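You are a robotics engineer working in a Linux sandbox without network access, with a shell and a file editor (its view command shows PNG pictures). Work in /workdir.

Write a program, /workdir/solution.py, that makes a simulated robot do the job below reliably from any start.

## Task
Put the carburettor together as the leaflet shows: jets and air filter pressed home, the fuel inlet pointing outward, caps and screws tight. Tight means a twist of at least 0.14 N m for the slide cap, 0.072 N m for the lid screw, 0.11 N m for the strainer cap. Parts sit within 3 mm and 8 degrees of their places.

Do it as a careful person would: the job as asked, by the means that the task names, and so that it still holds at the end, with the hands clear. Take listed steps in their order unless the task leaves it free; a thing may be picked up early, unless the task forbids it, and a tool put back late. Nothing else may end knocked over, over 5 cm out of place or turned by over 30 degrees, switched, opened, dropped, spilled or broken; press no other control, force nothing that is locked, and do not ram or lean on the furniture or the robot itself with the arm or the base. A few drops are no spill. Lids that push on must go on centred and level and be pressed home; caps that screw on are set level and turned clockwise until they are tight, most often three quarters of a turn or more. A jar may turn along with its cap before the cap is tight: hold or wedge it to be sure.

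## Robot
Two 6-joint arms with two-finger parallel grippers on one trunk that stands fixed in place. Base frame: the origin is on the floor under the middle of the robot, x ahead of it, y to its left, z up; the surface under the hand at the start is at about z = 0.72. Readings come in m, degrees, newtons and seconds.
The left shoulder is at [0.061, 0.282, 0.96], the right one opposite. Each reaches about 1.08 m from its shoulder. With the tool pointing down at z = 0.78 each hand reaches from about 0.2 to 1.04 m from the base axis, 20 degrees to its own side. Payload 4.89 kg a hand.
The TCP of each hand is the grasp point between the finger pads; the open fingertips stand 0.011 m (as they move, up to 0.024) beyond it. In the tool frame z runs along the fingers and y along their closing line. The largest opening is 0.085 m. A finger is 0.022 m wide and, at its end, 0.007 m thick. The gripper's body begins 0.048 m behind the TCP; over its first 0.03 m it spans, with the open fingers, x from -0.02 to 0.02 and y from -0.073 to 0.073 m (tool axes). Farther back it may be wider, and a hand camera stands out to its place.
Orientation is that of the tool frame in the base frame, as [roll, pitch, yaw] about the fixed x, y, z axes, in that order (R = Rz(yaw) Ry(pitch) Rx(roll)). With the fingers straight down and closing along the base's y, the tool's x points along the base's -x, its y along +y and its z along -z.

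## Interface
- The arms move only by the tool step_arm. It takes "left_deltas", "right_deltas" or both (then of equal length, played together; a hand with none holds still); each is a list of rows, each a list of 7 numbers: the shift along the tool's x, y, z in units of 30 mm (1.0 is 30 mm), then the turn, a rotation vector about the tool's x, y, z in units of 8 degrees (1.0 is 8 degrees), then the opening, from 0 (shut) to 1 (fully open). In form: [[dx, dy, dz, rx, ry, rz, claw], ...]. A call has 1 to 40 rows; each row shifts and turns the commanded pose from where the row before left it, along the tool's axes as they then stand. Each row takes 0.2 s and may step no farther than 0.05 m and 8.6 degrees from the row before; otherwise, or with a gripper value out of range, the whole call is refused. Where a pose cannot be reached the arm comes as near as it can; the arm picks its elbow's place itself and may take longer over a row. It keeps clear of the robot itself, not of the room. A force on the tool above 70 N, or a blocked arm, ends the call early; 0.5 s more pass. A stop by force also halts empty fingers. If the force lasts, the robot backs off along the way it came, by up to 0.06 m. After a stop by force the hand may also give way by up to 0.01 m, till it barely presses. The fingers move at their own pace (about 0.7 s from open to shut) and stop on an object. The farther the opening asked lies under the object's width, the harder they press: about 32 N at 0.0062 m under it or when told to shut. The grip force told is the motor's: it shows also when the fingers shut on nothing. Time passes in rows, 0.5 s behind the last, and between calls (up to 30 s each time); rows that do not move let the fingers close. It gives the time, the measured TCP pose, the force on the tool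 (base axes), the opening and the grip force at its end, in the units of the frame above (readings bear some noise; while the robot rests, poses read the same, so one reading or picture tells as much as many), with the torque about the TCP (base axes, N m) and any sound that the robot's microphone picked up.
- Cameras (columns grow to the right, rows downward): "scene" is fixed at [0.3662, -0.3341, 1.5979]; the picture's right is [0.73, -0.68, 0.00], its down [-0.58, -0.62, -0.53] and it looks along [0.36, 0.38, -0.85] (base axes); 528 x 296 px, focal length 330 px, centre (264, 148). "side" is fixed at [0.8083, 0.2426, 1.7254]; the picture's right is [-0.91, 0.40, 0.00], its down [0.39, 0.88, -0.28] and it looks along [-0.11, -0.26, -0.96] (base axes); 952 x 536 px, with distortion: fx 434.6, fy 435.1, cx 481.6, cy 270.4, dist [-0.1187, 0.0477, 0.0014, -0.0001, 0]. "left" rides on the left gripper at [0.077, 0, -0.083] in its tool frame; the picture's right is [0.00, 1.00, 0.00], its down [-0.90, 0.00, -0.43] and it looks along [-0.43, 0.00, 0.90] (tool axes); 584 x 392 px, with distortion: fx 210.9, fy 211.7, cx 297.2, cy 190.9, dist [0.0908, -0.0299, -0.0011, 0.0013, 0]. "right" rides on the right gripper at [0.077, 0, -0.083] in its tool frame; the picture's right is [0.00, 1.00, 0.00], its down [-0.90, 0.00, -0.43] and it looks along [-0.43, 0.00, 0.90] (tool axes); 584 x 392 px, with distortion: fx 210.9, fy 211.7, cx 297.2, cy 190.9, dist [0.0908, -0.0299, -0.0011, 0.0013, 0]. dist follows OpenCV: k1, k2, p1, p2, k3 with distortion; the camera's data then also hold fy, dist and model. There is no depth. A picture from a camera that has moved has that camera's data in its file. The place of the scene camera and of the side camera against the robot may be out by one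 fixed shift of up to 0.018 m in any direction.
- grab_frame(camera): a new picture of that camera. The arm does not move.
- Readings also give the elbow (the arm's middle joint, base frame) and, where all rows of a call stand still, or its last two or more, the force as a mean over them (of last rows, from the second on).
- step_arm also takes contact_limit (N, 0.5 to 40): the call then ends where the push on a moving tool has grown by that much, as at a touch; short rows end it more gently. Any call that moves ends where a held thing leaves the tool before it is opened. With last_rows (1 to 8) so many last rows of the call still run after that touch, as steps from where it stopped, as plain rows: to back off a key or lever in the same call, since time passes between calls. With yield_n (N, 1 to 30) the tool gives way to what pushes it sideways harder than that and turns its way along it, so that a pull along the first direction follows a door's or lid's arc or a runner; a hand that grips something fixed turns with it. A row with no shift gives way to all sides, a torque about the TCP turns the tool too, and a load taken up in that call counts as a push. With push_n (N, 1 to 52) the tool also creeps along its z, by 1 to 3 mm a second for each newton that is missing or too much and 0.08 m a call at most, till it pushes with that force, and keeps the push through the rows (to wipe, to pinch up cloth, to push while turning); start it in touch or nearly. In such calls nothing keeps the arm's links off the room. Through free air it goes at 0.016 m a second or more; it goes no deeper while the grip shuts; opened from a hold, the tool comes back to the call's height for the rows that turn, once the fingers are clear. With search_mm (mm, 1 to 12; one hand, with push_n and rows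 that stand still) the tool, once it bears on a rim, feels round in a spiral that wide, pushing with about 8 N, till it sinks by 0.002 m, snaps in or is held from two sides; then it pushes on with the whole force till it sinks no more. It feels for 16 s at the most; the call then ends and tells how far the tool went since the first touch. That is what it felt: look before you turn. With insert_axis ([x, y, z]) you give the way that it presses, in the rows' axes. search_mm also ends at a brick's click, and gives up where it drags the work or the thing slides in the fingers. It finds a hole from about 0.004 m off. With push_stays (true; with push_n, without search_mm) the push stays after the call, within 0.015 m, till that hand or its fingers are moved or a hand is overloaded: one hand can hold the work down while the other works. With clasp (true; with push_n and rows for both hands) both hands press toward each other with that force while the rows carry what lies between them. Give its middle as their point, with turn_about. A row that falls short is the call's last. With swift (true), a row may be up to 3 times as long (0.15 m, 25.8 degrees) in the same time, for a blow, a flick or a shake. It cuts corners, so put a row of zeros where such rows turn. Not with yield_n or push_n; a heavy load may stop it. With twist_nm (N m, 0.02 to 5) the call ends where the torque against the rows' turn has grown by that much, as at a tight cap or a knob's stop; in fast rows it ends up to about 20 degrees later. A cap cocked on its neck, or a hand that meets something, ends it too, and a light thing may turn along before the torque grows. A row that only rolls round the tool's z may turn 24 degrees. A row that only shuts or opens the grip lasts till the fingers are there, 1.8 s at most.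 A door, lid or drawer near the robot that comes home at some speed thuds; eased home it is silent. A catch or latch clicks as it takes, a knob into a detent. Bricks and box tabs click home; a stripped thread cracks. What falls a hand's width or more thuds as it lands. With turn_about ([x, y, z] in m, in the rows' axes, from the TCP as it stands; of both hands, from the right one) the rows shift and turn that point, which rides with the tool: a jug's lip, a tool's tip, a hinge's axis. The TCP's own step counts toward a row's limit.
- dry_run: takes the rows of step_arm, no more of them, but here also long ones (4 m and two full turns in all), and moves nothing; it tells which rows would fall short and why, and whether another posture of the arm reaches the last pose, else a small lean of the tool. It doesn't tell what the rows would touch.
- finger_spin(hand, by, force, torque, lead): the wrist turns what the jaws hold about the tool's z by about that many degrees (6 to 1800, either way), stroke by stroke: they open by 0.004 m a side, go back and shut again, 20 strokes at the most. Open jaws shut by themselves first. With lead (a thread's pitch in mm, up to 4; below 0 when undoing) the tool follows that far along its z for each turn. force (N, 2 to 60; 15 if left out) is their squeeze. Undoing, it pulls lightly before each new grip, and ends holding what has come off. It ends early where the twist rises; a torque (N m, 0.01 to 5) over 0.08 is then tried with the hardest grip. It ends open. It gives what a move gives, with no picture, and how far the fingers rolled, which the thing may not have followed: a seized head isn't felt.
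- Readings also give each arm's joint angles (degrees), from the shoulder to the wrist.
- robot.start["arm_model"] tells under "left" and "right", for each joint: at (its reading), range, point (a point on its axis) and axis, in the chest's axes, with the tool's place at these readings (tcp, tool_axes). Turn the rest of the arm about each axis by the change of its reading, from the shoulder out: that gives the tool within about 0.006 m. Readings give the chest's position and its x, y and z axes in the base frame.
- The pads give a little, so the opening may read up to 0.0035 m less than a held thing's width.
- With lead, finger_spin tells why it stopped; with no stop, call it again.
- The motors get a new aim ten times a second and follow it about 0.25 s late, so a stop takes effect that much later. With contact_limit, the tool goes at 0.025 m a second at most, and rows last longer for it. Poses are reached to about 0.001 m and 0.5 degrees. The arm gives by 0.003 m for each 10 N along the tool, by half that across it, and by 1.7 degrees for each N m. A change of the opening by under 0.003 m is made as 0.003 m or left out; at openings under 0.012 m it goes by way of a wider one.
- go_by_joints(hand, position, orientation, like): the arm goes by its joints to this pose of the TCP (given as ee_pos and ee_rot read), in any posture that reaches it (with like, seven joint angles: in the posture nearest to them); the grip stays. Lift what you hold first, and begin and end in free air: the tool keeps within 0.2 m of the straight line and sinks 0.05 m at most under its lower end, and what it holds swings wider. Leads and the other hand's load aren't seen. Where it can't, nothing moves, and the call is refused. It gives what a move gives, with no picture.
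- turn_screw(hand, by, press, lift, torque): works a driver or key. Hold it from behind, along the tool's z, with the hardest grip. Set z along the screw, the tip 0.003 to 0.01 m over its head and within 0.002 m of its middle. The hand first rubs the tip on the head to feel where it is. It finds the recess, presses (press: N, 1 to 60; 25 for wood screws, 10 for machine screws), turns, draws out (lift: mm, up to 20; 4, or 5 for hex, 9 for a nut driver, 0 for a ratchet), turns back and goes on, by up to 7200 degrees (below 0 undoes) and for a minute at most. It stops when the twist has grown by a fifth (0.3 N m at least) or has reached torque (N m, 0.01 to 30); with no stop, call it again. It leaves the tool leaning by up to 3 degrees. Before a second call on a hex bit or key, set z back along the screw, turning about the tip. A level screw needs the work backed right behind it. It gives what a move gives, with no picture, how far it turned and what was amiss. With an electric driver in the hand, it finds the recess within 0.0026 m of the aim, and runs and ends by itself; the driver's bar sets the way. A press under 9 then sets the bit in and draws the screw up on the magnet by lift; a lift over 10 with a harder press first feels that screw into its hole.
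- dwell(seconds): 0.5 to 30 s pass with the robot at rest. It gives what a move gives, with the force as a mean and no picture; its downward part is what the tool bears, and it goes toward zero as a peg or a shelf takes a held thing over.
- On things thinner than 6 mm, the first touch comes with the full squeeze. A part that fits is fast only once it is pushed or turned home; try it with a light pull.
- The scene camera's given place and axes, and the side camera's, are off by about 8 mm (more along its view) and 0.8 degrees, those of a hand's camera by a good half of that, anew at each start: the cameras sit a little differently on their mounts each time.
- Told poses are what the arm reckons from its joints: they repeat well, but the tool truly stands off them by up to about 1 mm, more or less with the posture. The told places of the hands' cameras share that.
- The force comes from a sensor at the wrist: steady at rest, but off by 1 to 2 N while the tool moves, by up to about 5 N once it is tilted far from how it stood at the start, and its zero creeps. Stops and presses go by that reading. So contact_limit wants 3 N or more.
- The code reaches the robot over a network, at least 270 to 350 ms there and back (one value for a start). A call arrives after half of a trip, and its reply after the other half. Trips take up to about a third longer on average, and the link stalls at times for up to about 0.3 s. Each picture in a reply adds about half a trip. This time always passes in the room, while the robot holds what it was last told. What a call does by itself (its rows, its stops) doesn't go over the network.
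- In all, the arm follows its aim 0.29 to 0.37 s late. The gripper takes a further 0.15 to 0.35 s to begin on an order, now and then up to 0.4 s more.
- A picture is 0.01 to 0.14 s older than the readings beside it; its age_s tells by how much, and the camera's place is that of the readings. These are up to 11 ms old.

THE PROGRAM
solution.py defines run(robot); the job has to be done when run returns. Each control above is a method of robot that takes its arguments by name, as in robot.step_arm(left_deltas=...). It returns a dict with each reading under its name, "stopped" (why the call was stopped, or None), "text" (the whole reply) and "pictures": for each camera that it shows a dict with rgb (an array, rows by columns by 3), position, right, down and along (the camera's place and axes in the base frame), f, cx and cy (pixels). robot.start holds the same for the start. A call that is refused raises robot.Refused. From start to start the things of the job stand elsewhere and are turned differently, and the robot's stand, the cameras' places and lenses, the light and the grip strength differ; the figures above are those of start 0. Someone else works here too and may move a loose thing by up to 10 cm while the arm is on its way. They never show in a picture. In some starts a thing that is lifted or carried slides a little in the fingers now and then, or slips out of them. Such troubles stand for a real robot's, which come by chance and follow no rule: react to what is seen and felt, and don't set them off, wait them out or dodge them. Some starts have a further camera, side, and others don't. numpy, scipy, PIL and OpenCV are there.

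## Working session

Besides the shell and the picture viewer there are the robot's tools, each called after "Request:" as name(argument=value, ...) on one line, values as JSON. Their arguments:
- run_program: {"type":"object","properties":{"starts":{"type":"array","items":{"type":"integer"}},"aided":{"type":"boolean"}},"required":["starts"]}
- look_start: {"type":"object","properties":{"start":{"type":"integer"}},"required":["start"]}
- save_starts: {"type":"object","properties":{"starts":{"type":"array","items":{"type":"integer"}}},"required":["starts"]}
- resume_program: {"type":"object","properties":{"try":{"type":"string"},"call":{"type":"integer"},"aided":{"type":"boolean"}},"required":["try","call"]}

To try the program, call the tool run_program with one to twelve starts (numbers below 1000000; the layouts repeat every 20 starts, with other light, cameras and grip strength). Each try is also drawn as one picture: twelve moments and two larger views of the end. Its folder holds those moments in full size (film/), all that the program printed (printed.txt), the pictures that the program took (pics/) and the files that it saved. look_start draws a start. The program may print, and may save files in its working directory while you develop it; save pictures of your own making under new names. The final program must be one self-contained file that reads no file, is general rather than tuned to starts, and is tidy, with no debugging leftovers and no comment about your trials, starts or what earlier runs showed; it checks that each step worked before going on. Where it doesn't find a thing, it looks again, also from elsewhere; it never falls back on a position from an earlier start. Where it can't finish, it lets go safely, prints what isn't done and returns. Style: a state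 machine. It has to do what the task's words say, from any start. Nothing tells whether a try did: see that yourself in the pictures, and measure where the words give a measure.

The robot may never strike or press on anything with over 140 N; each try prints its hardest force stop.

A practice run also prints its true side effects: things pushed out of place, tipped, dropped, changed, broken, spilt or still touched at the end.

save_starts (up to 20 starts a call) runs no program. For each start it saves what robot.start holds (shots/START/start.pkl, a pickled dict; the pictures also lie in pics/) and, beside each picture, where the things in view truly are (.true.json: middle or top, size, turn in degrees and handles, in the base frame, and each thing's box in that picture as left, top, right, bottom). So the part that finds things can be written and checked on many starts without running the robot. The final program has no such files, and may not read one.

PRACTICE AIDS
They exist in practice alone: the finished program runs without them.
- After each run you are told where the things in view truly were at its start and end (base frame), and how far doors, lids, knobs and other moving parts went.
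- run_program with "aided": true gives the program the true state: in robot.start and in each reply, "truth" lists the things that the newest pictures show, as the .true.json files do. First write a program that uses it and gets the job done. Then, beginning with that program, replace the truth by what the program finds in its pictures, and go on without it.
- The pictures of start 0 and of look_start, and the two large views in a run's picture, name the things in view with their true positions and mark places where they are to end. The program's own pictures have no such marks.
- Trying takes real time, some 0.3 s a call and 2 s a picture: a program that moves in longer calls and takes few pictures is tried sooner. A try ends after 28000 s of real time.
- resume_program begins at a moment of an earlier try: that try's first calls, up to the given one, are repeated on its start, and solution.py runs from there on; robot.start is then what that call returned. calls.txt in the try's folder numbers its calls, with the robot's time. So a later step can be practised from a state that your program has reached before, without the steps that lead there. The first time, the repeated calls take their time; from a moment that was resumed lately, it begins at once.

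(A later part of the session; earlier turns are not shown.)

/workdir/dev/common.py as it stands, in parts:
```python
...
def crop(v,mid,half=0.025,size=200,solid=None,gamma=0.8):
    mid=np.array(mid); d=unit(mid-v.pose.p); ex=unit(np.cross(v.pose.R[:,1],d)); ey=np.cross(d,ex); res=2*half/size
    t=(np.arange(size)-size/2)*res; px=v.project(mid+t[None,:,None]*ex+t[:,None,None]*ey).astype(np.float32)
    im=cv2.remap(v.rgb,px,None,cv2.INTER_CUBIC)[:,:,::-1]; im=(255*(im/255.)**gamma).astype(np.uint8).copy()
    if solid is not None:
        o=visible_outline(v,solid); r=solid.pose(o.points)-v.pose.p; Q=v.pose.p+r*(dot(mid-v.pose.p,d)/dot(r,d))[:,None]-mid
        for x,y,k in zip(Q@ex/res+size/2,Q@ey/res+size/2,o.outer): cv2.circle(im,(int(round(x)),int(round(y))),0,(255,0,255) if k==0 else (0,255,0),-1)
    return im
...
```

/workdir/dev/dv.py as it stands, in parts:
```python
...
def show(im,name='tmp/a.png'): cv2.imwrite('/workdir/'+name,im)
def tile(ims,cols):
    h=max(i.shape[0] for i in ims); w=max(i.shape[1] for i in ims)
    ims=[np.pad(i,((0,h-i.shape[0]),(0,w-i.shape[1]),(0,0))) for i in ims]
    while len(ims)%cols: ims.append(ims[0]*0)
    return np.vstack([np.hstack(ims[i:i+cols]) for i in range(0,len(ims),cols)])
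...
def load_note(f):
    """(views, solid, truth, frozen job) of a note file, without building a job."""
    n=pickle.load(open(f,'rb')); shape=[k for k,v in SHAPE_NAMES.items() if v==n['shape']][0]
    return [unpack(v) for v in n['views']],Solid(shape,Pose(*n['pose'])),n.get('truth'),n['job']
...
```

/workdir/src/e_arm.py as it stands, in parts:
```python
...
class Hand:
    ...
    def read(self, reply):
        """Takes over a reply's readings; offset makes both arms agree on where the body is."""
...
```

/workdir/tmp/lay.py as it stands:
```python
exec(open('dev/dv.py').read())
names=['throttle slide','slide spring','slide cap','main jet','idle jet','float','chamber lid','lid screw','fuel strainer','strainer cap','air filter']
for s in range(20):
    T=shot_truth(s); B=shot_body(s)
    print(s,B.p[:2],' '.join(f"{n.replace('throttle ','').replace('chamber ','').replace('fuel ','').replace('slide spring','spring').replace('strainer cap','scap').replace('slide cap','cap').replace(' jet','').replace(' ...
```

```bash
cd /workdir && cat src/h_machine.py
```

```text
# ------------------------------------------------------------------------------- the state machine

CALIBRATION_VIEWS = [(0, 11, 0.14), (0, -35, 0.16), (45, -35, 0.16), (90, -35, 0.16), (90, 11, 0.14),
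                     (45, 11, 0.14), (-45, 11, 0.14), (-90, 11, 0.14), (-90, -15, 0.15), (-45, -30, 0.16)]
TOWER_RIM = np.array([-6, 0, 85.5]) * MM
SEARCH_ORDER = [SCREWDRIVER, FILTER, LID, GASKET, SLIDE_CAP, FLOAT, STRAINER_CAP, SLIDE, MAIN_JET, SPRING, STRAINER,
                IDLE_JET, SCREW]
GOOD_MATCH = 0.15
MOST_SETBACKS = 4


class Assembly:
    """Each state is a method that does its work and returns the next state."""

    def __init__(self, robot):
        self.robot, self.room = robot, Room(make_parts())
        self.hands = right, left = Hand(robot, "right", self.room), Hand(robot, "left", self.room)
        right.other, left.other = left, right
        self.part = self.hand = self.resting_place = None
        self.calibrated = False
        self.setbacks = self.fumbles = self.spin = 0

    def step(self, state):
        try:
            return state()
        except (Trouble, self.robot.Refused) as trouble:
            print(f"{state.__name__}: {trouble}")
            self.setbacks += 1
            return None if state == self.finish else self.recover

    def by_nearness(self, point):
        return sorted(self.hands, key=lambda hand: -hand.sign * self.room.body.local(point)[1] + (hand.sign > 0) * 0.02)

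    def loose_screws(self):
        return [part for part in self.room.parts if part.shape is SCREW and not part.tight]

    def hover(self, gap):
        """The tool pose that holds the part so far over its seat's mouth."""
        return over_seat(self.room, self.part, self.part.entry + gap, self.spin) * self.part.holder.load.pose.inverse()

    # Getting to know the room

    def calibrate(self):
        """Finds the body, and with it how each camera sits on its hand."""
        room = self.room
        if room.body is None:
            sightings = (find_plate(hand.view(self.robot.start["pictures"][hand.side]), 0.72 + BOARD_THICKNESS)
                         for hand in self.hands)
            room.body = max(sightings, key=lambda sighting: sighting[0])[1]
        room.leaflet = room.body * Pose((0.14, 0.047, -BOARD_THICKNESS), turn(Y, LEAFLET_LEAN))
        for hand in self.hands:
            hand.other.park()
            hand.set_opening(FULL_OPENING)
            views = []
            for yaw, tilt, distance in CALIBRATION_VIEWS:
                axes = turn(Z, -hand.sign * yaw) @ turn(Y, tilt) @ down(0)
                views.append(hand.look([Pose(room.body(0.075 * Z) - axes @ (distance * unit((-0.2, 0, 1)) + CAMERA), axes)]))
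            views = [view for view in views if view]
            hand.wood = wood_colour(views, room.body)
            for view in views:
                view.balance(hand.wood)
            mount, body, share = calibrate(views, room.body, hand.mount)
            note("calibrated", len(views), share, body.p, Pose().step_to(mount))
            if share < 0.3:
                room.body = max((find_plate(view, room.body.p[2]) for view in views), key=lambda sighting: sighting[0])[1]
                raise Trouble("the carburettor body does not show where it was expected")
            error = touch(hand, body(TOWER_RIM)) * Z
            hand.mount, body, share = calibrate(views, body.shifted(error), mount, height_known=True)
            note("calibrated", len(views), share, body.p, Pose().step_to(hand.mount))
            if hand is self.hands[0]:
                room.body = body
            else:
                hand.shift_frame(room.body.p - body.p)
        self.calibrated = True
        return self.survey

    def survey(self):
        """Looks over the whole board and finds every part that is still loose, the large ones first."""
        room, views = self.room, []
        for hand in reversed(self.hands):
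            hand.other.park()
            hand.set_opening(FULL_OPENING)
            for k, y in enumerate(np.arange(0.03, 0.5, 0.065)):
                ways = [turn(Z, -hand.sign * yaw) @ turn(Y, tilt) @ down(0)
                        for yaw, tilt in ((90, 8), (90, 0), (60, 0), (90, -10), (45, -15))]
                x = 0.07 if (k + self.setbacks) % 2 else -0.09
                views.append(hand.look(Pose(room.body((x, hand.sign * (y - back), 0.2)) - axes @ CAMERA, axes)
                                       for back in (0, 0.03, 0.06, 0.1) for axes in ways))
        views = [view for view in views if view]
        room.leaflet = find_leaflet(views, room.body * Pose((0.16, 0.047, -BOARD_THICKNESS), turn(Y, LEAFLET_LEAN)))
        dump("survey", views)
        loose = [part for part in room.parts if not part.done]
        views = [view.without(room.solids(loose)) for view in views]
        for part in sorted(loose, key=lambda part: SEARCH_ORDER.index(part.shape)):
            score, part.solid = find(part, views, room)
            if part.solid:
                note("survey", part.name, score, room.body.local(part.solid.middle) / MM, solid=part.solid)
                views = [view.without([part.solid]) for view in views]
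        return self.choose

    # Fetching a part

    def choose(self):
        """Turns to the next part of the leaflet."""
        part = next((part for part in self.room.parts if not part.done), None)
        if part is not self.part:
            self.part, self.setbacks = part, 0
        return self.locate if part else self.finish

    def locate(self):
        """Looks closely where the part was last seen, and follows it if it lies elsewhere now."""
        room, part = self.room, self.part
        for _ in range(3 if part.solid else 0):
            hand, expected = self.by_nearness(part.solid.middle)[0], part.solid.middle
            hand.other.park()
            views = look_around(hand, part.solid, [part])
            screens = room.solids([part])
            masked = [view.without(screens) for view in views]
            score, solid = find(part, masked, room, (expected, 0.015 + part.shape.reach / 2), 2)
            if score < GOOD_MATCH or part.doubts(expected):
                part.false_leads += [expected] * int(score < GOOD_MATCH)
                score, solid = find(part, masked, room, (expected, 0.14))
            if score < GOOD_MATCH:
                note("locate failed", score, views=views, solid=solid)
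                break
            part.solid, share = sharpen(solid, views, room, screens)
            if part.fit == TOOL:
                part.solid.pose.R = frame(part.solid.pose.axis, Z)
            note("locate", len(views), score, share, length(solid.middle - expected) / MM, views=views, solid=part.solid)
            if length(solid.middle - expected) < 0.03:
                return self.pick
        part.solid = None
        raise Trouble(f"the {part.name} is not to be seen")

    def pick(self):
        """Takes the part ready to fit if it stands, to pass it on if it lies, or else anyhow."""
        room, part, solid = self.room, self.part, self.part.solid
        tilt = angle(solid.pose.axis, Z)
        if part.fit == TOOL and not self.loose_screws() and length(solid.skin - self.resting_place(part.shape.skin)).max() < 0.025:
            part.done = True
            return self.choose
        for rough, hand in itertools.product((False, True), self.by_nearness(solid.middle)):
            if rough:
                grips = rough_grips(part, solid, room)
            elif tilt < 35:
                grips = list(ready_grips(part, solid))
                for grip in grips if not part.shape.is_round else ():
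                    grip.cost += fitting_spin(hand, part, grip.pose.inverse() * solid.pose)[1]
            else:
                grips = foot_grips(part, solid) if tilt > 140 else stem_grips(part, solid, room)
            hand.other.park()
            grip = best_grip(hand, part, grips)
            if grip:
                note("grip", hand.side, grip.purpose, grip.opening / MM, grip.cost, angle(grip.pose.axis, -Z), grip.grounded)
                if part.fit == TOOL and not self.resting_place:
                    self.resting_place = solid.pose
                try:
                    pick_up(hand, part, grip)
                except Trouble:
                    part.false_leads.append(solid.middle)
                    raise
                self.fumbles = 0
                return self.carry
        part.false_leads.append(solid.middle)
        raise Trouble(f"there is no room to take the {part.name}")

    def carry(self):
        """Decides what to do with the part in the hand; after two fumbles it is taken anew."""
        part = self.part
        if part.fit == TOOL and (self.fumbles > 1 or not self.loose_screws()):
            return self.put_back
        if self.fumbles > 1 or part.holder.grip.purpose == ROUGH:
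            return self.set_aside
        return self.align if part.holder.grip.purpose == READY else self.hand_over

    def set_aside(self):
        """Puts the part down in the open, to be taken anew."""
        put_down(self.part)
        return self.locate

    def hand_over(self):
        """Passes the part to the other hand, which takes it by its top."""
        pass_on(self.part.holder, self.part, ready_grips)
        return self.align

    # Fitting it

    def align(self):
        """Brings the part over its seat and measures how it sits in the fingers."""
        part = self.part
        self.hand = hand = part.holder
        hand.other.park()
        if part.fit == TOOL:
            part.seat = self.loose_screws()[0].seat
        for _ in range(3):
            self.spin, cost = fitting_spin(hand, part, hand.load.pose)
            if cost == np.inf:
                raise Trouble(f"there is no room to fit the {part.name} with this grip")
            hand.travel(self.hover(0.018))
            if hand.feel(-0.012 * Z):
                hand.slide(0.006 * Z)
            expected = hand.held
            measure_held(hand, part)
            if angle(expected.pose.axis, hand.held.pose.axis) < 6 and length(expected.middle - hand.held.middle) < 6 * MM:
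                break
        hand.other.park()
        return self.drive if part.fit == TOOL else self.insert

    def insert(self):
        """Lowers the part into its seat by feel."""
        part, hand = self.part, self.part.holder

        def above_release():
            return self.room.height(hand.held.pose.p) - part.release

        slack = 0.5 * (part.entry - part.release) if part.fit != FLANGE else 3 * MM
        hand.follow([self.hover(2 * MM)], 0.25 * MM)
        touched = hand.feel(-(above_release() + 1.5 * MM) * Z)
        note("lowered", touched, self.room.body.local(hand.held.pose.p) / MM, hand.force)
        if part.shape is LID or touched and part.shape is not GASKET:
            hand.search(6)
            note("searched", self.room.body.local(hand.held.pose.p) / MM, hand.force)
        if hand.lost or above_release() > slack:
            hand.slide(0.02 * Z)
            raise Trouble(f"the {part.name} does not go in")
        return self.screw_on if part.fit == CAP else self.release

    def screw_on(self):
        """Turns a cap down stroke by stroke until it is tight."""
        room, part, hand = self.room, self.part, self.part.holder
        axis = over_seat(room, part, 0, 0)
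        for _ in range(7):
            idle, start = hand.moment[2], hand.aim
            stopped = hand.send([axis * Pose(R=turn(Z, -degrees)) * axis.inverse() * start
                                 for degrees in np.linspace(0, hand.roll(start) + STROKE, 41)[1:]],
                                0, push_n=4, twist_nm=0.6 * part.torque)
            note("stroke", bool(stopped), room.body.local(hand.held.pose.p) / MM, hand.force, hand.moment[2] - idle)
            if stopped and tighten(hand, part.torque, idle, 4):
                return self.release
            cap = Solid(part.shape, over_seat(room, part, room.height(hand.held.pose.p), 0))
            hand.set_opening(hand.grip.width + 8 * MM)
            hand.twist(hand.roll(hand.aim) - STROKE)
            hand.follow([tips_at(cap.pose(part.top[0] * Z), frame(-cap.pose.axis, hand.pose.R[:, 0]), hand.grip.width)])
            hand.set_opening(0.0)
            hand.hold(cap)
        let_go(hand, part, 8 * MM)
        raise Trouble(f"the {part.name} does not get tight")

    def release(self):
        """Lets go of the part on its seat."""
        part = self.part
        let_go(part.holder, part, 5 * MM)
        part.solid, part.placed = Solid(part.shape, over_seat(self.room, part, part.seat[2], self.spin)), True
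        return self.press_home

    def press_home(self):
        """Feels whether the part has gone all the way down; a push fit is pressed until it has."""
        part, hand, excess = self.part, self.hand, 0.0
        hand.snapped = False
        for force in {PRESS: (34, 40), FLANGE: (0, 10) if part.shape is LID else ()}.get(part.fit, (0, 6)):
            excess = press_on(hand, part, force)
            if excess < (0.5 * MM if part.fit == PRESS and not hand.snapped else 1.3 * MM):
                break
        tr(TRUE_NAMES.get(part.name, part.name))
        if excess > 1.3 * MM:
            part.solid, part.placed = Solid(part.shape, part.solid.pose.shifted(excess * Z)), False
            return self.retake
        if excess < -3.5 * MM:
            part.placed = False
            raise Trouble(f"the {part.name} is not on its seat")
        part.done = part.fit != FLANGE
        return self.choose if part.done else self.inspect

    def inspect(self):
        """Looks whether the holes of the gasket or the lid lie over those of the chamber."""
        part = self.part
        seen, share = look_on_body(self.hand, part)
        off = length((seen.skin - part.solid.skin)[:, :2]).max()
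        note("off", off / MM, part.solid.pose.step_to(seen.pose))
        part.done = True
        return self.choose

    def retake(self):
        """Takes hold of a part that has stuck on its way down, to fit it anew."""
        print(f"the {self.part.name} stands too high")
        self.setbacks += 1
        seen, share = look_on_body(self.hand, self.part)
        if share < 0.35 or self.setbacks > MOST_SETBACKS:
            raise Trouble(f"the {self.part.name} cannot be made out on the carburettor")
        self.part.solid = seen
        return self.pick

    def drive(self):
        """Turns a screw in with the screwdriver until it is tight, then feels that its head is down."""
        hand, screw = self.part.holder, self.loose_screws()[0]
        hand.follow([self.hover(5 * MM)], 0.25 * MM)
        idle, stopped, tight = hand.moment[2], None, False
        for _ in range(6):
            stopped = hand.read(self.robot.turn_screw(hand=hand.side, by=3600, press=10, lift=4, torque=0.12))["stopped"]
            hand.aim = hand.pose
            tight = "twist" in (stopped or "") and tighten(hand, screw.torque, idle, 8)
            if tight or "twist" not in (stopped or "twist"):
                break
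        if tight:
            hand.twist(-3, push_n=8)
        hand.slide(0.03 * Z)
        tr("lid screw")
        if not tight:
            raise Trouble(f"the {screw.name} did not tighten: {stopped}")
        hand.park()
        if press_on(hand.other, screw) > 1.5 * MM - SCREW_TRAVEL:
            raise Trouble(f"the head of the {screw.name} is not down")
        screw.tight, self.setbacks, self.fumbles = True, 0, 0
        return self.carry

    def put_back(self):
        """Lays the screwdriver down as it was found."""
        if self.part.holder.grip.purpose == READY:
            pass_on(self.part.holder, self.part, return_grips)
        hand = self.part.holder
        hand.other.park()
        set_down(hand, self.part, [self.resting_place * hand.load.pose.inverse()])
        return self.locate

    # Setbacks and the end

    def recover(self):
        """After a setback: finds out what the hands still hold, and goes on from there."""
        part = self.part
        for hand in self.hands:
            hand.read(self.robot.dwell(seconds=0.5))
            hand.aim = hand.pose
            if hand.load and (hand.lost or hand.width < hand.grip.width - 4 * MM):
                if part.holder is hand:
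                    part.solid, part.holder = fallen(hand.held, self.room), None
                hand.load = None
        if self.setbacks > MOST_SETBACKS:
            return self.finish
        if not self.calibrated:
            return self.calibrate
        if not part or not part.solid:
            return self.survey
        self.fumbles += 1
        return self.carry if part.holder else self.press_home if part.placed else self.locate

    def finish(self):
        """Tells what is left undone, puts down whatever is still held and takes the hands clear."""
        undone = [part.name for part in self.room.parts if not part.done]
        print(f"Not done: {', '.join(undone)}." if undone else "The carburettor is together.")
        if self.part and self.part.holder:
            put_down(self.part)
        for hand in self.hands:
            hand.park()
        return None


def run(robot):
    job = Assembly(robot)
    state = job.calibrate
    while state:
        state = job.step(state)
```

```bash
cd /workdir && cat dev/common.py dev/dv.py dev/full.py dev/surv.py; python3 tmp/lay.py | head -60
```

```text
import pickle,os,time,builtins,glob
def print(*a):
    with open("log.txt","a") as f: builtins.print(*a,file=f)
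np.set_printoptions(precision=4,suppress=True,linewidth=190)
class Spy:
    """Counts calls and keeps the newest truth."""
    def __init__(s,robot,n=0): s.r=robot; s.n=n; s.start=robot.start; s.Refused=robot.Refused; s.truth={}; s.alltruth={}; s.t0=time.time(); s.clock=0
    def __getattr__(s,name):
        f=getattr(s.r,name)
        def g(**k):
            s.n+=1; o=f(**k); s.last=o; s.clock=o.get('clock',s.clock)
            if name=='grab_frame' and 'truth' in o:
                T={}
                for t in o['truth']: T.setdefault(t['name'],[]).append(t)
                s.truth=T
                for k,v in T.items():
                    old=[t for t in s.alltruth.get(k,[]) if k=='lid screw' and len(v)==1 and length(np.subtract(t['centre'],v[0]['centre']))>0.003][-1:]
                    s.alltruth[k]=old+v
            ex=[l for l in extra(o) if l.strip() and 'changed by as much as was asked' not in l]
            if ex and name!='grab_frame': print(f'      [{s.n} {name}]',' | '.join(l[:400] for l in ex))
            return o
        return g
SPY=None
def extra(o):
    return [l for l in o['text'].split('\n') if not l.startswith(('left_','right_','chest','clock','left joints','right joints'))]
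TRUE_NAMES={'spring':'slide spring','gasket':'lid gasket','lid':'chamber lid','near lid screw':'lid screw','far lid screw':'lid screw','screwdriver':'cross screwdriver','strainer':'fuel strainer'}
SHAPE_NAMES={SLIDE:'throttle slide',SPRING:'slide spring',SLIDE_CAP:'slide cap',MAIN_JET:'main jet',IDLE_JET:'idle jet',FLOAT:'float',GASKET:'lid gasket',LID:'chamber lid',SCREW:'lid screw',SCREWDRIVER:'cross screwdriver',STRAINER:'fuel strainer',STRAINER_CAP:'strainer cap',FILTER:'air filter'}
def crop(v,mid,half=0.025,size=200,solid=None,gamma=0.8):
    mid=np.array(mid); d=unit(mid-v.pose.p); ex=unit(np.cross(v.pose.R[:,1],d)); ey=np.cross(d,ex); res=2*half/size
    t=(np.arange(size)-size/2)*res; px=v.project(mid+t[None,:,None]*ex+t[:,None,None]*ey).astype(np.float32)
    im=cv2.remap(v.rgb,px,None,cv2.INTER_CUBIC)[:,:,::-1]; im=(255*(im/255.)**gamma).astype(np.uint8).copy()
    if solid is not None:
        o=visible_outline(v,solid); r=solid.pose(o.points)-v.pose.p; Q=v.pose.p+r*(dot(mid-v.pose.p,d)/dot(r,d))[:,None]-mid
        for x,y,k in zip(Q@ex/res+size/2,Q@ey/res+size/2,o.outer): cv2.circle(im,(int(round(x)),int(round(y))),0,(255,0,255) if k==0 else (0,255,0),-1)
    return im
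def fmt(x):
    if isinstance(x,np.ndarray) and x.shape==(6,): return f'{(x[:3]*1e3).round(1)}mm {np.degrees(x[3:]).round(1)}deg'
    if isinstance(x,np.ndarray): return str(x.round(2))
    if isinstance(x,(float,np.floating)): return f'{x:.2f}'
    return str(x)
def note(*a,views=None,solid=None):
    tail=''
    if solid is not None and SPY.truth.get(SHAPE_NAMES.get(solid.shape)):
        t=min(SPY.truth[SHAPE_NAMES[solid.shape]],key=lambda t:length(t['centre']-solid.middle))
        tail=f" | err {((solid.middle-t['centre'])*1e3).round(1)} tilt {angle(solid.pose.axis,Z):.0f}/{t['tilt']}"
    print(f'   {SPY.n}:',*map(fmt,a),tail)
    if views and solid is not None:
        name=f'n{SPY.n:04d}_{a[0]}'
        cv2.imwrite(name+'.png',np.hstack([crop(v,solid.middle,max(solid.shape.reach*1.4,0.018),220,solid) for v in views]))
        pickle.dump(dict(views=[pack(v) for v in views],shape=SHAPE_NAMES.get(solid.shape),pose=(solid.pose.p,solid.pose.R),job=freeze(JOB),truth=SPY.alltruth),open(name+'.pkl','wb'))
def dump(tag,views):
    pickle.dump(dict(views=[pack(v) for v in views],job=freeze(JOB),truth=SPY.alltruth),open(f'n{SPY.n:04d}_{tag}.pkl','wb'))
def pack(view):
    return dict(png=cv2.imencode('.png',view.rgb)[1],told=(view.told.p,view.told.R),pose=(view.pose.p,view.pose.R),focal=view.focal,centre=view.centre,lens=view.lens,wood=view.wood,
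        tool=(view.fingers.pose.p,view.fingers.pose.R),width=view.width)
def pp(p): return None if p is None else (p.p,p.R)
def up(p): return None if p is None else Pose(*p)
def freeze(job):
    simple={k:v for k,v in job.__dict__.items() if isinstance(v,(int,float,str,bool,np.floating)) or v is None}
    return dict(n=SPY.n,model=SPY.start['arm_model'],body=pp(job.room.body),leaflet=pp(job.room.leaflet),simple=simple,part=job.part and job.part.name,rest=pp(job.resting_place),hand=job.hand and job.hand.side,
        hands={h.side:dict(mount=pp(h.mount),wood=h.wood,offset=h.offset,aim=pp(h.aim),pose=pp(h.pose),width=h.width,opening=h.opening,load=h.load and pp(h.load.pose),grip=h.grip and (h.grip.purpose,pp(h.grip.pose),h.grip.width,h.grip.cost,h.grip.opening,h.grip.grounded)) for h in job.hands},
        parts={p.name:dict(pose=p.solid and pp(p.solid.pose),holder=p.holder and p.holder.side,done=p.done,tight=p.tight,placed=p.placed,leads=p.false_leads,seat=p.seat,entry=p.entry,release=p.release) for p in job.room.parts})
def thaw(job,d):
    job.room.body,job.room.leaflet=up(d['body']),up(d['leaflet']); job.calibrated=True; job.__dict__.update(d['simple']); job.resting_place=up(d.get('rest'))
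    H={h.side:h for h in job.hands}; job.hand=H.get(d.get('hand'))
    for p in job.room.parts:
        e=d['parts'][p.name]; p.solid=e['pose'] and Solid(p.shape,up(e['pose'])); p.holder=e['holder'] and H[e['holder']]; p.done=e['done']; p.tight=e.get('tight',False); p.placed=e.get('placed',False); p.false_leads=e.get('leads',[])
        if p.fit==TOOL: p.seat=e['seat']
        if p.name==d['part']: job.part=p
    for h in job.hands:
        e=d['hands'][h.side]; h.mount,h.wood,h.offset,h.opening=up(e['mount']),e['wood'],e['offset'],e['opening']
        h.read(SPY.start); h.aim=up(e['aim'])
        h.load=e['load'] and Solid(job.part.shape,up(e['load']))
        if e['grip']: g=e['grip']; h.grip=Grip(g[0],up(g[1]),*g[2:])
JOB=None
def begin(robot,resume=None,state=None):
    """resume: path of a checkpoint."""
    global SPY,JOB
    d=resume and pickle.load(open(resume,'rb'))
    if d: robot.start['arm_model']=d['model']
    if state: d['state']=state
    SPY=Spy(robot,d['n'] if d else 0); JOB=Assembly(SPY)
    if d: thaw(JOB,d)
    return JOB,(getattr(JOB,d['state']) if d and 'state' in d else JOB.calibrate)
def play(job,state,until=None):
    step=job.step
    while state:
        name=state.__name__
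        if until and until(job,name): break
        d=freeze(job); d['state']=name
        if not os.path.exists(f'c{SPY.n:04d}.pkl'): pickle.dump(d,open(f'c{SPY.n:04d}.pkl','wb'))
        print(f'{SPY.n} {name} {job.part.name if job.part else ""}  t={SPY.clock:.0f} real={time.time()-SPY.t0:.0f}')
        state=step(state)
    d=freeze(job); d['state']=state.__name__ if state else None; os.path.exists(f'c{SPY.n:04d}.pkl') or pickle.dump(d,open(f'c{SPY.n:04d}.pkl','wb')); print('END',SPY.n,d['state'],f'real={time.time()-SPY.t0:.0f}')
def tr(*names,cam='side'):
    SPY.grab_frame(camera=cam)
    for n in names:
        for t in SPY.truth.get(n,[]): print('   TRUE',n,((np.array(t['centre'])-JOB.room.body.p)*1e3).round(1),t['yaw'],t['tilt'],(np.array(t['foot_top_z'])*1e3-732).round())
def rep(h,tag=''):
    print('   ',tag,'tips',np.round(h.room.body.local(h.tips)*1e3,1),'roll',round(h.roll(h.pose)),'F',h.force,'M',h.moment,'w',h.width,h.reply[h.side+'_grasp_force'])
import sys,pickle,glob,json,time,builtins
import numpy as np
for _f in sorted(glob.glob('/workdir/src/[a-y]_*.py'))+['/workdir/dev/common.py']: exec(compile(open(_f).read(),_f,'exec'))
print=builtins.print
def note(*a,views=None,solid=None): print('  ',*map(fmt,a))
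def shot_truth(s):
    th={}
    for f in glob.glob(f'/workdir/shots/{s%20}/pics/*.true.json'):
        for t in json.load(open(f))['things']: th.setdefault(t['name'],{})[tuple(t['centre'])]=t
    return {k:list(v.values()) for k,v in th.items()}
def shot_body(s):
    g=shot_truth(s)['lid gasket'][0]['centre']; return Pose([g[0]-.05,g[1]-.225,.732])
def show(im,name='tmp/a.png'): cv2.imwrite('/workdir/'+name,im)
def tile(ims,cols):
    h=max(i.shape[0] for i in ims); w=max(i.shape[1] for i in ims)
    ims=[np.pad(i,((0,h-i.shape[0]),(0,w-i.shape[1]),(0,0))) for i in ims]
    while len(ims)%cols: ims.append(ims[0]*0)
    return np.vstack([np.hstack(ims[i:i+cols]) for i in range(0,len(ims),cols)])
def unpack(d):
    told=Pose(*d['told']); rgb=d['rgb'] if 'rgb' in d else cv2.imdecode(d['png'],1)
    pic=dict(rgb=rgb,position=told.p,right=told.R[:,0],down=told.R[:,1],along=told.R[:,2],f=d['focal'][0],fy=d['focal'][1],cx=d['centre'][0],cy=d['centre'][1],dist=d['lens'])
    return View(pic,told.inverse()*Pose(*d['pose']),d['wood'],Pose(*d['tool']),d['width'])
def load_view(f): return unpack(pickle.load(open(f,'rb')))
def load_run(s,run='014'):
    d=pickle.load(open(f'/workdir/runs/{run}_start{s}/state.pkl','rb'))
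    return Pose(*d['body']),[load_view(f) for f in sorted(glob.glob(f'/workdir/runs/{run}_start{s}/survey_*.pkl'))]
def near_views(views,p,n=4):
    p=np.array(p); return sorted([v for v in views if v.sees(p[None])[0]],key=lambda v:length(v.pose.p-p))[:n]
class Fake:
    """A robot that goes wherever it is told."""
    Refused=ValueError
    def __init__(s,d):
        s.poses={k:Pose(e['pose'][0]-e['offset'],e['pose'][1]) for k,e in d['hands'].items()}; s.w={k:e['width'] for k,e in d['hands'].items()}
        s.start=dict(s.reply(),arm_model=d['model']); s.start['chest position']=[0,0,.96]
    def reply(s):
        o=dict(stopped=None,text='')
        for k,p in s.poses.items():
            o.update({k+'_ee_pos':p.p,k+'_ee_rot':Rotation.from_matrix(p.R).as_euler('xyz',degrees=True),k+'_wrist_force':[0,0,0],k+'_moment':[0,0,0],k+'_gripper_width':s.w[k],k+'_grasp_force':0})
        return o
    def step_arm(s,**k):
        for side in s.poses:
            for r in k.get(side+'_deltas',[]):
                s.poses[side]=s.poses[side]*Pose(np.array(r[:3])*.03,Rotation.from_rotvec(np.array(r[3:6])*8,degrees=True).as_matrix())
                if r[6]>0: s.w[side]=r[6]*.085
        return s.reply()
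def offline(f):
    d=pickle.load(open('/workdir/runs/'+f+'.pkl','rb')); n=d if 'job' in d else None; d=d.get('job',d)
    global SPY,JOB
    r=Fake(d); SPY=Spy(r); JOB=Assembly(r); thaw(JOB,d)
    if n:
        shape=[k for k,v in SHAPE_NAMES.items() if v==n['shape']][0]
        return JOB,[unpack(v) for v in n['views']],Solid(shape,Pose(*n['pose']))
    return JOB
def load_note(f):
    """(views, solid, truth, frozen job) of a note file, without building a job."""
    n=pickle.load(open(f,'rb')); shape=[k for k,v in SHAPE_NAMES.items() if v==n['shape']][0]
    return [unpack(v) for v in n['views']],Solid(shape,Pose(*n['pose'])),n.get('truth'),n['job']
def notes(kind,name=None,runs='03[8-9]*'):
    out=[]
    for f in sorted(glob.glob(f'/workdir/runs/{runs}/n*_{kind}.pkl')):
        if name is None or pickle.load(open(f,'rb'))['shape']==name: out.append(f)
    return out
def run(robot):
    play(*begin(robot))
def run(robot):
    play(*begin(robot),until=lambda j,n: n=='choose')
0 [0.74 0.05] slide:45,-216 spring:117,-166 cap:105,-249 main:77,-116 idle:30,-137 float:104,36 lid:40,299 scr:-51,-134/-68,199 strainer:-94,-23 scap:23,357 filter:-22,-333
1 [0.69 0.15] slide:101,-64 spring:25,-185 cap:-108,-94 main:31,-214 idle:104,-170 float:110,-11 lid:34,321 scr:13,406T/-97,57 strainer:-53,269 scap:-35,380 filter:-21,-301
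2 [0.74 0.05] slide:37,-129 spring:94,21 cap:-43,-209 main:109,-196 idle:121,-83 float:3,164 lid:99,333 scr:-101,120/-19,280 strainer:-49,214 scap:18,432t180T filter:13,-333
3 [0.69 0.15] slide:82,-187 spring:99,-25 cap:53,-364 main:103,-145 idle:143,-71T float:105,165 lid:48,379 scr:-26,318/126,306t128T strainer:97,296 scap:-108,220 filter:-21,-339
4 [0.69 0.05] slide:102,87 spring:-6,-163 cap:135,-254t26T main:112,-111 idle:51,-133 float:89,154 lid:137,318t22T scr:-65,184/-106,180 strainer:51,307 scap:-43,385 filter:33,-331
5 [0.64 0.15] slide:33,-161 spring:100,-119 cap:98,-253 main:92,-57 idle:95,15 float:-24,219 lid:40,299 scr:-70,115/25,370 strainer:119,296 scap:-92,221 filter:5,-342
6 [0.64 0.05] slide:104,-78 spring:98,-145 cap:-50,-323 main:20,-183 idle:106,-116 float:41,161 lid:-83,152 scr:-99,260/-89,66 strainer:-105,-22 scap:50,324 filter:30,-364
7 [0.64 0.1 ] slide:111,-134 spring:99,-52 cap:86,-285 main:-21,-186 idle:112,-204 float:29,138 lid:-28,366 scr:61,351/57,373 strainer:81,305 scap:-80,150 filter:0,-313
8 [0.69 0.1 ] slide:44,-121 spring:106,-107 cap:91,-286 main:30,-173 idle:10,-140 float:14,138 lid:30,400t22T scr:-105,-4/-66,252 strainer:-105,173 scap:106,355 filter:14,-275
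9 [0.69 0.05] slide:92,-218 spring:93,23 cap:14,-259 main:-3,-114 idle:91,-5 float:93,-136 lid:104,311 scr:67,386/-1,267 strainer:-56,348 scap:-1,356 filter:17,-345
10 [0.64 0.15] slide:119,27 spring:136,-25t67T cap:34,-275 main:32,-192 idle:104,-78 float:-7,134 lid:53,370 scr:-74,202/-37,341 strainer:-24,414t90T scap:-69,240 filter:5,-349
11 [0.69 0.05] slide:-28,-156 spring:82,-119 cap:97,-283 main:130,105T idle:112,-191 float:29,161 lid:38,345 scr:-71,-167/-13,287 strainer:-109,116 scap:101,295 filter:-10,-317
12 [0.74 0.05] slide:111,-165 spring:21,-167 cap:-55,-211 main:21,-216 idle:105,-113 float:2,155 lid:30,318 scr:133,284T/-54,309 strainer:-94,-7 scap:-45,370 filter:-13,-303
13 [0.69 0.05] slide:107,-102 spring:-26,-129 cap:105,-290 main:115,-152 idle:93,-200 float:30,169 lid:-14,380 scr:18,295/145,299T strainer:-84,109 scap:89,336 filter:-9,-345
14 [0.74 0.1 ] slide:100,-107 spring:26,-191 cap:133,-261t29T main:39,-148 idle:-15,-157 float:102,150 lid:72,363 scr:55,303/80,278 strainer:15,305 scap:-71,181 filter:-28,-348
15 [0.64 0.05] slide:37,-139 spring:-25,-113 cap:118,-258 main:6,-178 idle:112,-188 float:49,124 lid:60,371 scr:-110,107/133,337T strainer:-67,137 scap:60,285 filter:10,-350
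16 [0.74 0.05] slide:24,-120 spring:118,-66 cap:53,-367 main:98,76 idle:25,-206 float:9,128 lid:77,345 scr:-84,116/-69,261 strainer:-3,382 scap:-56,321 filter:-41,-364
17 [0.74 0.05] slide:103,-192 spring:109,-131 cap:48,-328 main:-19,-115 idle:-22,117 float:32,140 lid:88,302 scr:-94,197/77,367 strainer:44,405t90T scap:-29,432t180T filter:-47,-302
18 [0.69 0.1 ] slide:103,84 spring:87,-209 cap:138,-316T main:-26,-164 idle:107,-105 float:-13,164 lid:35,322 scr:75,387/-46,362 strainer:-57,297 scap:-108,110 filter:31,-362
19 [0.74 0.05] slide:77,-141 spring:136,-206t90T cap:100,-294 main:38,-132 idle:-28,-152 float:113,-64 lid:140,313t14T scr:-105,179/-105,104 strainer:-95,-63 scap:-55,324 filter:-9,-245
```

```bash
cd /workdir && grep -h -E "held|passing" runs/038_*/log.txt | cut -c1-150 | head -120; ls runs | tail -20; du -sh runs
```

```text
   117: held 2 0.80 [-1.2 -0.3 -0.7]mm [ 0.  -0.2 -0. ]deg  | err [ 0.1 -0.4 -0.6] tilt 0/0
   104: held 2 0.74 [1.7 0.8 0.1]mm [ 1.5 -1.6 -0. ]deg  | err [-0.2 -0.2  0.3] tilt 2/0
   147: held 2 0.71 [ 0.9 -0.5  0.2]mm [-0. -0. -0.]deg  | err [-0.2 -1.  -0.3] tilt 0/1
   186: held 2 0.69 [ 1.3 -0.4  0. ]mm [-0.  2. -0.]deg  | err [ 0.4  0.3 -0. ] tilt 2/0
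      [197 step_arm] the right tool went since the first touch: [-0.0001, -0.0001, -0.0002] | stopped in row 6 (right hand): it sank and bears again, 
   257: grip right passing 17.30 0.31 0.00 True 
   272: passing 2 0.84 [-0.3 -0.7  0.5]mm [ 0. -0.  0.]deg  | err [-0.4 -0.1  0.2] tilt 42/42
   290: held 2 0.72 [-0.2  0.4 -1. ]mm [-0.2 -0.1 -0. ]deg  | err [-0.9 -0.2  0. ] tilt 0/1
      [297 step_arm] the left tool went since the first touch: [-0.0011, 0.0, 0.0001] | stopped in row 6 (left hand): it sank and bears again, or is h
   342: grip left passing 16.00 0.00 0.00 True 
   359: passing 2 0.95 [-0.2  0.2 -0.1]mm [-2.3  0.  -0.1]deg  | err [-0.7 -0.2 -0.9] tilt 43/43
   377: held 2 0.78 [-0.  -0.1 -0.2]mm [ 0.2 -0.3  0. ]deg  | err [-0.1 -0.3 -0.8] tilt 0/0
      [384 step_arm] the right tool went since the first touch: [-0.0007, -0.0003, 0.0001] | stopped in row 6 (right hand): it sank and bears again, o
   417: held 2 0.57 [1.1 0.5 1.2]mm [ 0.  -0.1 -0. ]deg  | err [ 0.6  0.8 -0.1] tilt 0/0
   453: held 2 0.71 [0.6 0.8 0.2]mm [ 0.2  0.2 -0.1]deg  | err [ 0.1  0.5 -0. ] tilt 0/1
   488: held 2 0.73 [ 0.7  0.5 -0.8]mm [ 0.1 -0.2 -0.1]deg  | err [-0.1 -0.3 -0.2] tilt 0/0
      [496 step_arm] the left tool went since the first touch: [-0.001, -0.0005, 0.0] | stopped in row 6 (left hand): it sank and bears again, or is h
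   516: grip left passing 16.00 1.51 0.00 True 
   534: passing 2 0.75 [0.2 0.1 0.7]mm [-2.   0.  -0.2]deg  | err [-0.2 -0.1 -0. ] tilt 38/37
   550: held 2 0.61 [ 0.8  0.5 -0.8]mm [ 0.  -0.1 -0. ]deg  | err [ 0.4  0.4 -2.3] tilt 0/0
      [557 step_arm] the right tool went since the first touch: [-0.0011, -0.0001, -0.0038] | stopped in row 6 (right hand): it sank and bears again, 
   572: grip left passing 16.00 1.22 0.00 True 
   590: passing 2 0.62 [0.  1.  0.8]mm [-1.7  0.  -0.2]deg  | err [-0.4  0.5  0.3] tilt 39/41
   611: held 2 0.78 [ 2.3 -0.  -0.4]mm [ 3.5 -6.1  0. ]deg  | err [ 0.3 -0.5 -1. ] tilt 7/1
   616: held 2 0.71 [ 2.7 -1.   1.8]mm [ 1.2 -4.4  0. ]deg  | err [1.2 0.  0.8] tilt 5/7
   122: held 2 0.78 [ 1.2  0.2 -0.4]mm [ 0.1 -0.   0. ]deg  | err [ 1.  -0.7 -0.3] tilt 0/0
   161: held 2 0.64 [1.2 0.2 0.6]mm [ 0.6 -0.7  0. ]deg  | err [ 0.4 -0.4 -0.2] tilt 1/1
   198: held 2 0.68 [-0.3 -0.6 -0.8]mm [ 0.1 -2.   0. ]deg  | err [ 0.3 -0.5 -0. ] tilt 2/1
      [203 step_arm] the right tool went since the first touch: [-0.0006, -0.0004, -0.0032] | stopped in row 6 (right hand): it sank and bears again, 
   246: grip right passing 10.30 0.31 0.00 True 
   263: passing 2 0.84 [-0.1 -0.6  0.9]mm [ 0.  0. -0.]deg  | err [-0.7  0.7  0.7] tilt 42/42
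   283: held 2 0.67 [ 0.6  0.8 -0.9]mm [0. 0. 0.]deg  | err [-0.1 -0.   1.3] tilt 0/0
      [290 step_arm] the left tool went since the first touch: [-0.0003, 0.0001, -0.0216] | stopped in row 6 (left hand): it sank and bears again, or 
   307: grip right passing 16.00 0.07 0.00 True 
   321: passing 2 0.93 [-0.4 -0.5  0.5]mm [-0. -0.  0.]deg  | err [-0.7  0.4  0.2] tilt 44/46
   340: held 2 0.73 [ 0.4  1.  -2. ]mm [-0.4 -0.  -0. ]deg  | err [-0.2  0.1  0.3] tilt 0/1
   379: held 2 0.66 [1.7 0.1 0.8]mm [ 1.2  1.2 -0. ]deg  | err [0.2 0.2 0.5] tilt 2/0
      [387 step_arm] the left tool went since the first touch: [0.0001, -0.0021, 0.0] | stopped in row 6 (left hand): it sank and bears again, or is h
      [406 step_arm] stopped in row 3 (left hand): the held thing left the tool; the commanded pose is now the measured one
   413: held 2 0.61 [ 1.7  0.5 -0.3]mm [-0.3 -0.5 -0.5]deg  | err [ 0.8 -0.8 -0.6] tilt 0/0
   456: held 2 0.73 [-0.4  1.9 -1.3]mm [-0.  -0.1  0.1]deg  | err [ 0.8 -0.1 -0.3] tilt 0/0
      [463 step_arm] the left tool went since the first touch: [-0.0006, 0.0008, 0.0001] | stopped in row 6 (left hand): it sank and bears again, or i
   503: grip left passing 16.00 1.11 0.00 True 
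   521: grip left passing 16.00 1.45 0.00 True 
   533: passing 1 0.70 [-0.2  0.5  0. ]mm [-0. -0. -0.]deg  | err [-0.4 -1.  -0.5] tilt 40/41
   539: passing 1 0.62 [0.  0.  0.1]mm [0. 0. 0.]deg  | err [-0.2 -0.6 -0.4] tilt 40/41
   554: grip left passing 16.00 1.51 0.00 True 
   569: passing 1 0.65 [ 0.1 -0.1  0.1]mm [0. 0. 0.]deg  | err [-0.5 -0.5 -0.9] tilt 40/39
   575: passing 1 0.63 [ 0.2 -0.2  0. ]mm [0. 0. 0.]deg  | err [-0.3 -0.7 -0.9] tilt 40/39
   118: held 2 0.83 [-0.7 -0.6 -0. ]mm [ 0.8 -0.9 -0. ]deg  | err [-0.6 -0.4 -0.2] tilt 1/0
   156: held 2 0.65 [-1.  -0.9  0.3]mm [-0.8  0.8  0. ]deg  | err [-1.   0.1 -0.5] tilt 1/1
   191: held 2 0.61 [-0.4 -0.3  0.8]mm [-0.   0.1  0. ]deg  | err [-1.2 -0.  -0.5] tilt 0/0
      [195 step_arm] the right tool went since the first touch: [0.0, -0.0001, 0.0] | stopped in row 6 (right hand): it sank and bears again, or is he
   252: grip right passing 17.30 0.31 0.00 True 
   269: passing 2 0.83 [-1.1 -1.5  0.1]mm [ 0.1 -0.1  0. ]deg  | err [-1.5  0.4 -0. ] tilt 43/43
   289: held 2 0.62 [ 0.6 -1.3 -0.9]mm [ 0.  -0.1 -0. ]deg  | err [-1.4  0.9 -0.7] tilt 0/0
   309: grip right passing 16.00 0.05 0.00 True 
   326: passing 2 0.88 [-0.2 -0.3 -0.4]mm [ 2.8 -0.  -0.1]deg  | err [-0.6 -0.4 -0.4] tilt 43/42
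   343: held 2 0.76 [-0.2 -0.8 -0.1]mm [-0.  0. -0.]deg  | err [-0.8  0.1 -1.6] tilt 0/1
      [350 step_arm] the left tool went since the first touch: [-0.0001, 0.0004, -0.0133] | stopped in row 6 (left hand): it sank and bears again, or 
   380: held 2 0.56 [ 0.3 -0.7  1.4]mm [-1.9 -1.9 -0. ]deg  | err [-1.   0.4  0.2] tilt 3/0
   414: held 2 0.71 [ 0.1 -1.1  0.1]mm [-0.5 -0.2 -0.1]deg  | err [-1.   0.2 -0.6] tilt 1/2
   456: held 2 0.76 [ 1.3 -1.2 -0.7]mm [ 0.4 -0.3  0.3]deg  | err [-0.   0.6 -0.1] tilt 0/1
   507: grip left passing 16.00 1.40 0.00 True 
   521: passing 2 0.77 [ 0.2 -0.3  0.5]mm [-1.2  0.  -0.1]deg  | err [-0.7 -0.2 -0.2] tilt 39/39
   541: held 2 0.63 [ 0.3 -0.8 -0.1]mm [-0.  0. -0.]deg  | err [ 0.5 -1.   0.4] tilt 0/2
      [548 step_arm] the right tool went since the first touch: [-0.0001, -0.0007, -0.0024] | stopped in row 6 (right hand): it sank and bears again, 
   564: grip left passing 16.00 1.49 0.00 True 
   582: passing 2 0.66 [-1.  -1.9  1.2]mm [-10.1  -0.   -0. ]deg  | err [-1.3  0.   0.5] tilt 30/33
   596: held 2 0.55 [ 0.2 -0.6  0.2]mm [-0.  0. -0.]deg  | err [ 0.1 -1.3  1.2] tilt 0/4
      [603 step_arm] the right tool went since the first touch: [-0.0015, 0.0, -0.0045] | stopped in row 6 (right hand): it sank and bears again, or i
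   618: grip right passing 44.00 0.20 0.00 False 
   636: passing 2 0.72 [ 0.6 -1.4  0.4]mm [ 0.  0. -0.]deg  | err [-1.   2.8 -2.1] tilt 43/44
   653: held 2 0.65 [ 0.1 -0.2 -0.1]mm [0.2 0.1 0. ]deg  | err [ 1.5  3.4 -0.2] tilt 0/86
   683: held 2 0.63 [ 0.7  1.9 -0.1]mm [ 0.8 -0.3  0. ]deg  | err [ 2.   3.  -0.5] tilt 1/87
   716: passing 2 0.72 [-4.1  1.8 -0.4]mm [ 0.7  0.6 -0.6]deg  | err [-1.3  3.5 -2.1] tilt 44/42
   761: held 2 0.80 [ 1.1 -1.  -1.3]mm [-0.7 -0.7 -0. ]deg  | err [ 0.1  0.7 -0.7] tilt 1/0
   801: held 2 0.61 [ 2.8 -2.5 -1.2]mm [-4. -4.  0.]deg  | err [ 0.8 -0.  -0.9] tilt 6/0
   868: held 2 0.49 [ 0.2  0.3 -0.8]mm [ 0.2 -0.1 -0. ]deg  | err [-0.8  1.  -1.6] tilt 0/0
   120: held 2 0.71 [ 0.1 -0.9 -0. ]mm [ 0.2 -0.1  0. ]deg  | err [ 0.3 -0.9 -0.2] tilt 0/0
   153: held 2 0.65 [ 0.3 -1.  -0.1]mm [-0.  -0.1  0. ]deg  | err [ 0.2 -1.3 -0.1] tilt 0/1
   190: held 2 0.65 [ 1.  -0.7 -0.2]mm [-0.1 -2.7  0. ]deg  | err [ 0.7 -1.  -0.5] tilt 3/0
      [198 step_arm] the right tool went since the first touch: [-0.0002, 0.0009, -0.0033] | stopped in row 6 (right hand): it sank and bears again, o
   255: grip right passing 17.30 0.31 0.00 True 
   269: passing 2 0.85 [-0.4 -2.2 -0. ]mm [ 0.1  0.  -0. ]deg  | err [-0.3 -1.   0.4] tilt 42/42
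   285: held 2 0.69 [ 0.6  0.2 -0.1]mm [-0.5 -0.4 -0. ]deg  | err [-0.2 -0.4 -0. ] tilt 1/0
   310: grip right passing 16.00 0.07 0.00 True 
   325: passing 2 0.92 [-0.3 -2.2  0.1]mm [-0.1 -0.   0. ]deg  | err [-0.9 -0.5 -0.5] tilt 44/46
   343: held 2 0.77 [0.7 0.8 0.1]mm [-0.8  0.  -0. ]deg  | err [ 0.4 -0.5 -0.1] tilt 1/0
   381: held 2 0.59 [ 1.1 -0.2  1.8]mm [-1.2 -1.3  0. ]deg  | err [ 0.1 -0.3  0.4] tilt 2/1
   414: held 2 0.69 [ 0.1 -0.9  0.5]mm [-0.5  0.9 -0. ]deg  | err [ 0.6 -1.7 -0.9] tilt 1/2
   116: held 2 0.71 [-0.9 -0.3 -0.5]mm [ 0.9 -0.9  0. ]deg  | err [-0.1  0.3  1.2] tilt 1/1
   154: held 2 0.66 [-1.3  0.1 -0.6]mm [-0.1  0.   0. ]deg  | err [-0.1  0.2  0.1] tilt 0/1
   195: held 2 0.71 [-0.3 -0.1 -0.2]mm [-0.   0.2  0. ]deg  | err [-0.2 -0.4  0.4] tilt 0/0
      [202 step_arm] the right tool went since the first touch: [-0.0006, -0.0005, -0.0033] | stopped in row 6 (right hand): it sank and bears again, 
   267: grip right passing 17.30 0.31 0.00 True 
      [275 step_arm] stopped in row 6 (right hand): the held thing left the tool; the commanded pose is now the measured one
   288: grip right passing 17.30 0.31 0.00 True 
   302: passing 2 0.78 [-0.3 -0.8 -0.6]mm [ 1.2 -0.  -0. ]deg  | err [ 0.2  0.3 -0.5] tilt 41/42
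   322: held 2 0.73 [-0.8 -0.6  1.1]mm [ 0.2  0.1 -0. ]deg  | err [0.4 1.  0.2] tilt 0/1
      [329 step_arm] the left tool went since the first touch: [-0.0004, 0.0006, -0.0215] | stopped in row 6 (left hand): it sank and bears again, or 
   367: grip left passing 16.00 0.92 8.00 True 
   381: passing 2 0.72 [-0.3  0.1  0.1]mm [-0. -0. -0.]deg  | err [ 0.2  1.  -0.6] tilt 41/40
   396: held 2 0.88 [-0.6 -0.1  0.5]mm [ 0.5 -0.6 -0. ]deg  | err [-0.2  0.1  0.7] tilt 1/0
      [403 step_arm] the right tool went since the first touch: [-0.0001, -0.0007, -0.0134] | stopped in row 6 (right hand): it sank and bears again, 
   435: held 2 0.65 [-0.5  0.2 -1.1]mm [ 1.3 -1.6  0. ]deg  | err [-1.  -0.1 -2.5] tilt 2/1
   475: held 2 0.77 [-0.  -0.2 -0.4]mm [-0.8  1.8 -0.2]deg  | err [-1.   0.8  0.5] tilt 2/2
   515: held 2 0.69 [-0.4 -0.6 -0.4]mm [ 0.2 -0.1 -0.5]deg  | err [0.2 0.6 0.2] tilt 0/0
      [522 step_arm] the left tool went since the first touch: [-0.0007, 0.0004, 0.0002] | stopped in row 6 (left hand): it sank and bears again, or i
   543: grip left passing 16.00 1.55 0.00 True 
   559: passing 2 0.62 [-0.3 -0.2 -0.3]mm [ 0.3 -0.  -0. ]deg  | err [ 0.9  0.6 -0.1] tilt 40/39
   577: held 2 0.68 [-0.3  0.1  1.4]mm [-0.1  0.   0. ]deg  | err [-0.5  1.   1.4] tilt 0/1
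      [584 step_arm] the right tool went since the first touch: [-0.0001, -0.0002, 0.0] | stopped in row 6 (right hand): it sank and bears again, or i
   630: grip left passing 16.00 2.06 0.00 True 
   646: passing 2 0.70 [0.1 0.4 0.5]mm [0.1 0.  0. ]deg  | err [ 1.2  1.  -0.4] tilt 41/39
   666: held 2 0.62 [-0.8 -0.7 -0.5]mm [ 1.  -1.7  0. ]deg  | err [-0.7 -0.1 -1.2] tilt 2/1
      [673 step_arm] the right tool went since the first touch: [-0.0002, -0.0002, 0.0] | stopped in row 6 (right hand): it sank and bears again, or i
   687: grip right passing 44.00 0.18 0.00 False 
   707: passing 2 0.69 [ 0.4 -0.2 -1.1]mm [ 0.5 -0.  -0. ]deg  | err [-0.1  2.9 -2.2] tilt 43/44
   726: held 2 0.63 [ 0.  -1.1 -0.1]mm [-0.1 -0.1 -0. ]deg  | err [ 3.3  3.3 -0. ] tilt 0/86
027_start7
028_start7
029_start7
030_start7
031_start7
032_start7
033_start7
034_start7
035_start7
036_start7
037_start20
037_start21
037_start22
037_start23
038_start24
038_start25
038_start26
038_start27
038_start28
038_start29
1.6G	runs
```

```bash
cd /workdir && df -h . | tail -1 && python3 - <<'E'
exec(open('dev/dv.py').read())
ims=[]
for f in ['038_start25/n0611_held','038_start27/n0801_held','038_start27/n0380_held','038_start28/n0190_held','038_start27/n0596_held','038_start27/n0582_passing']:
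    views,solid,truth,job=load_note('runs/'+f+'.pkl')
    for v in views:
        ims+= [crop(v,solid.middle,max(solid.shape.reach*1.6,0.02),300),crop(v,solid.middle,max(solid.shape.reach*1.6,0.02),300,solid)]
show(tile(ims,4))
E
```

```text
/dev/vda        252G  3.2G   78G   4% /
```

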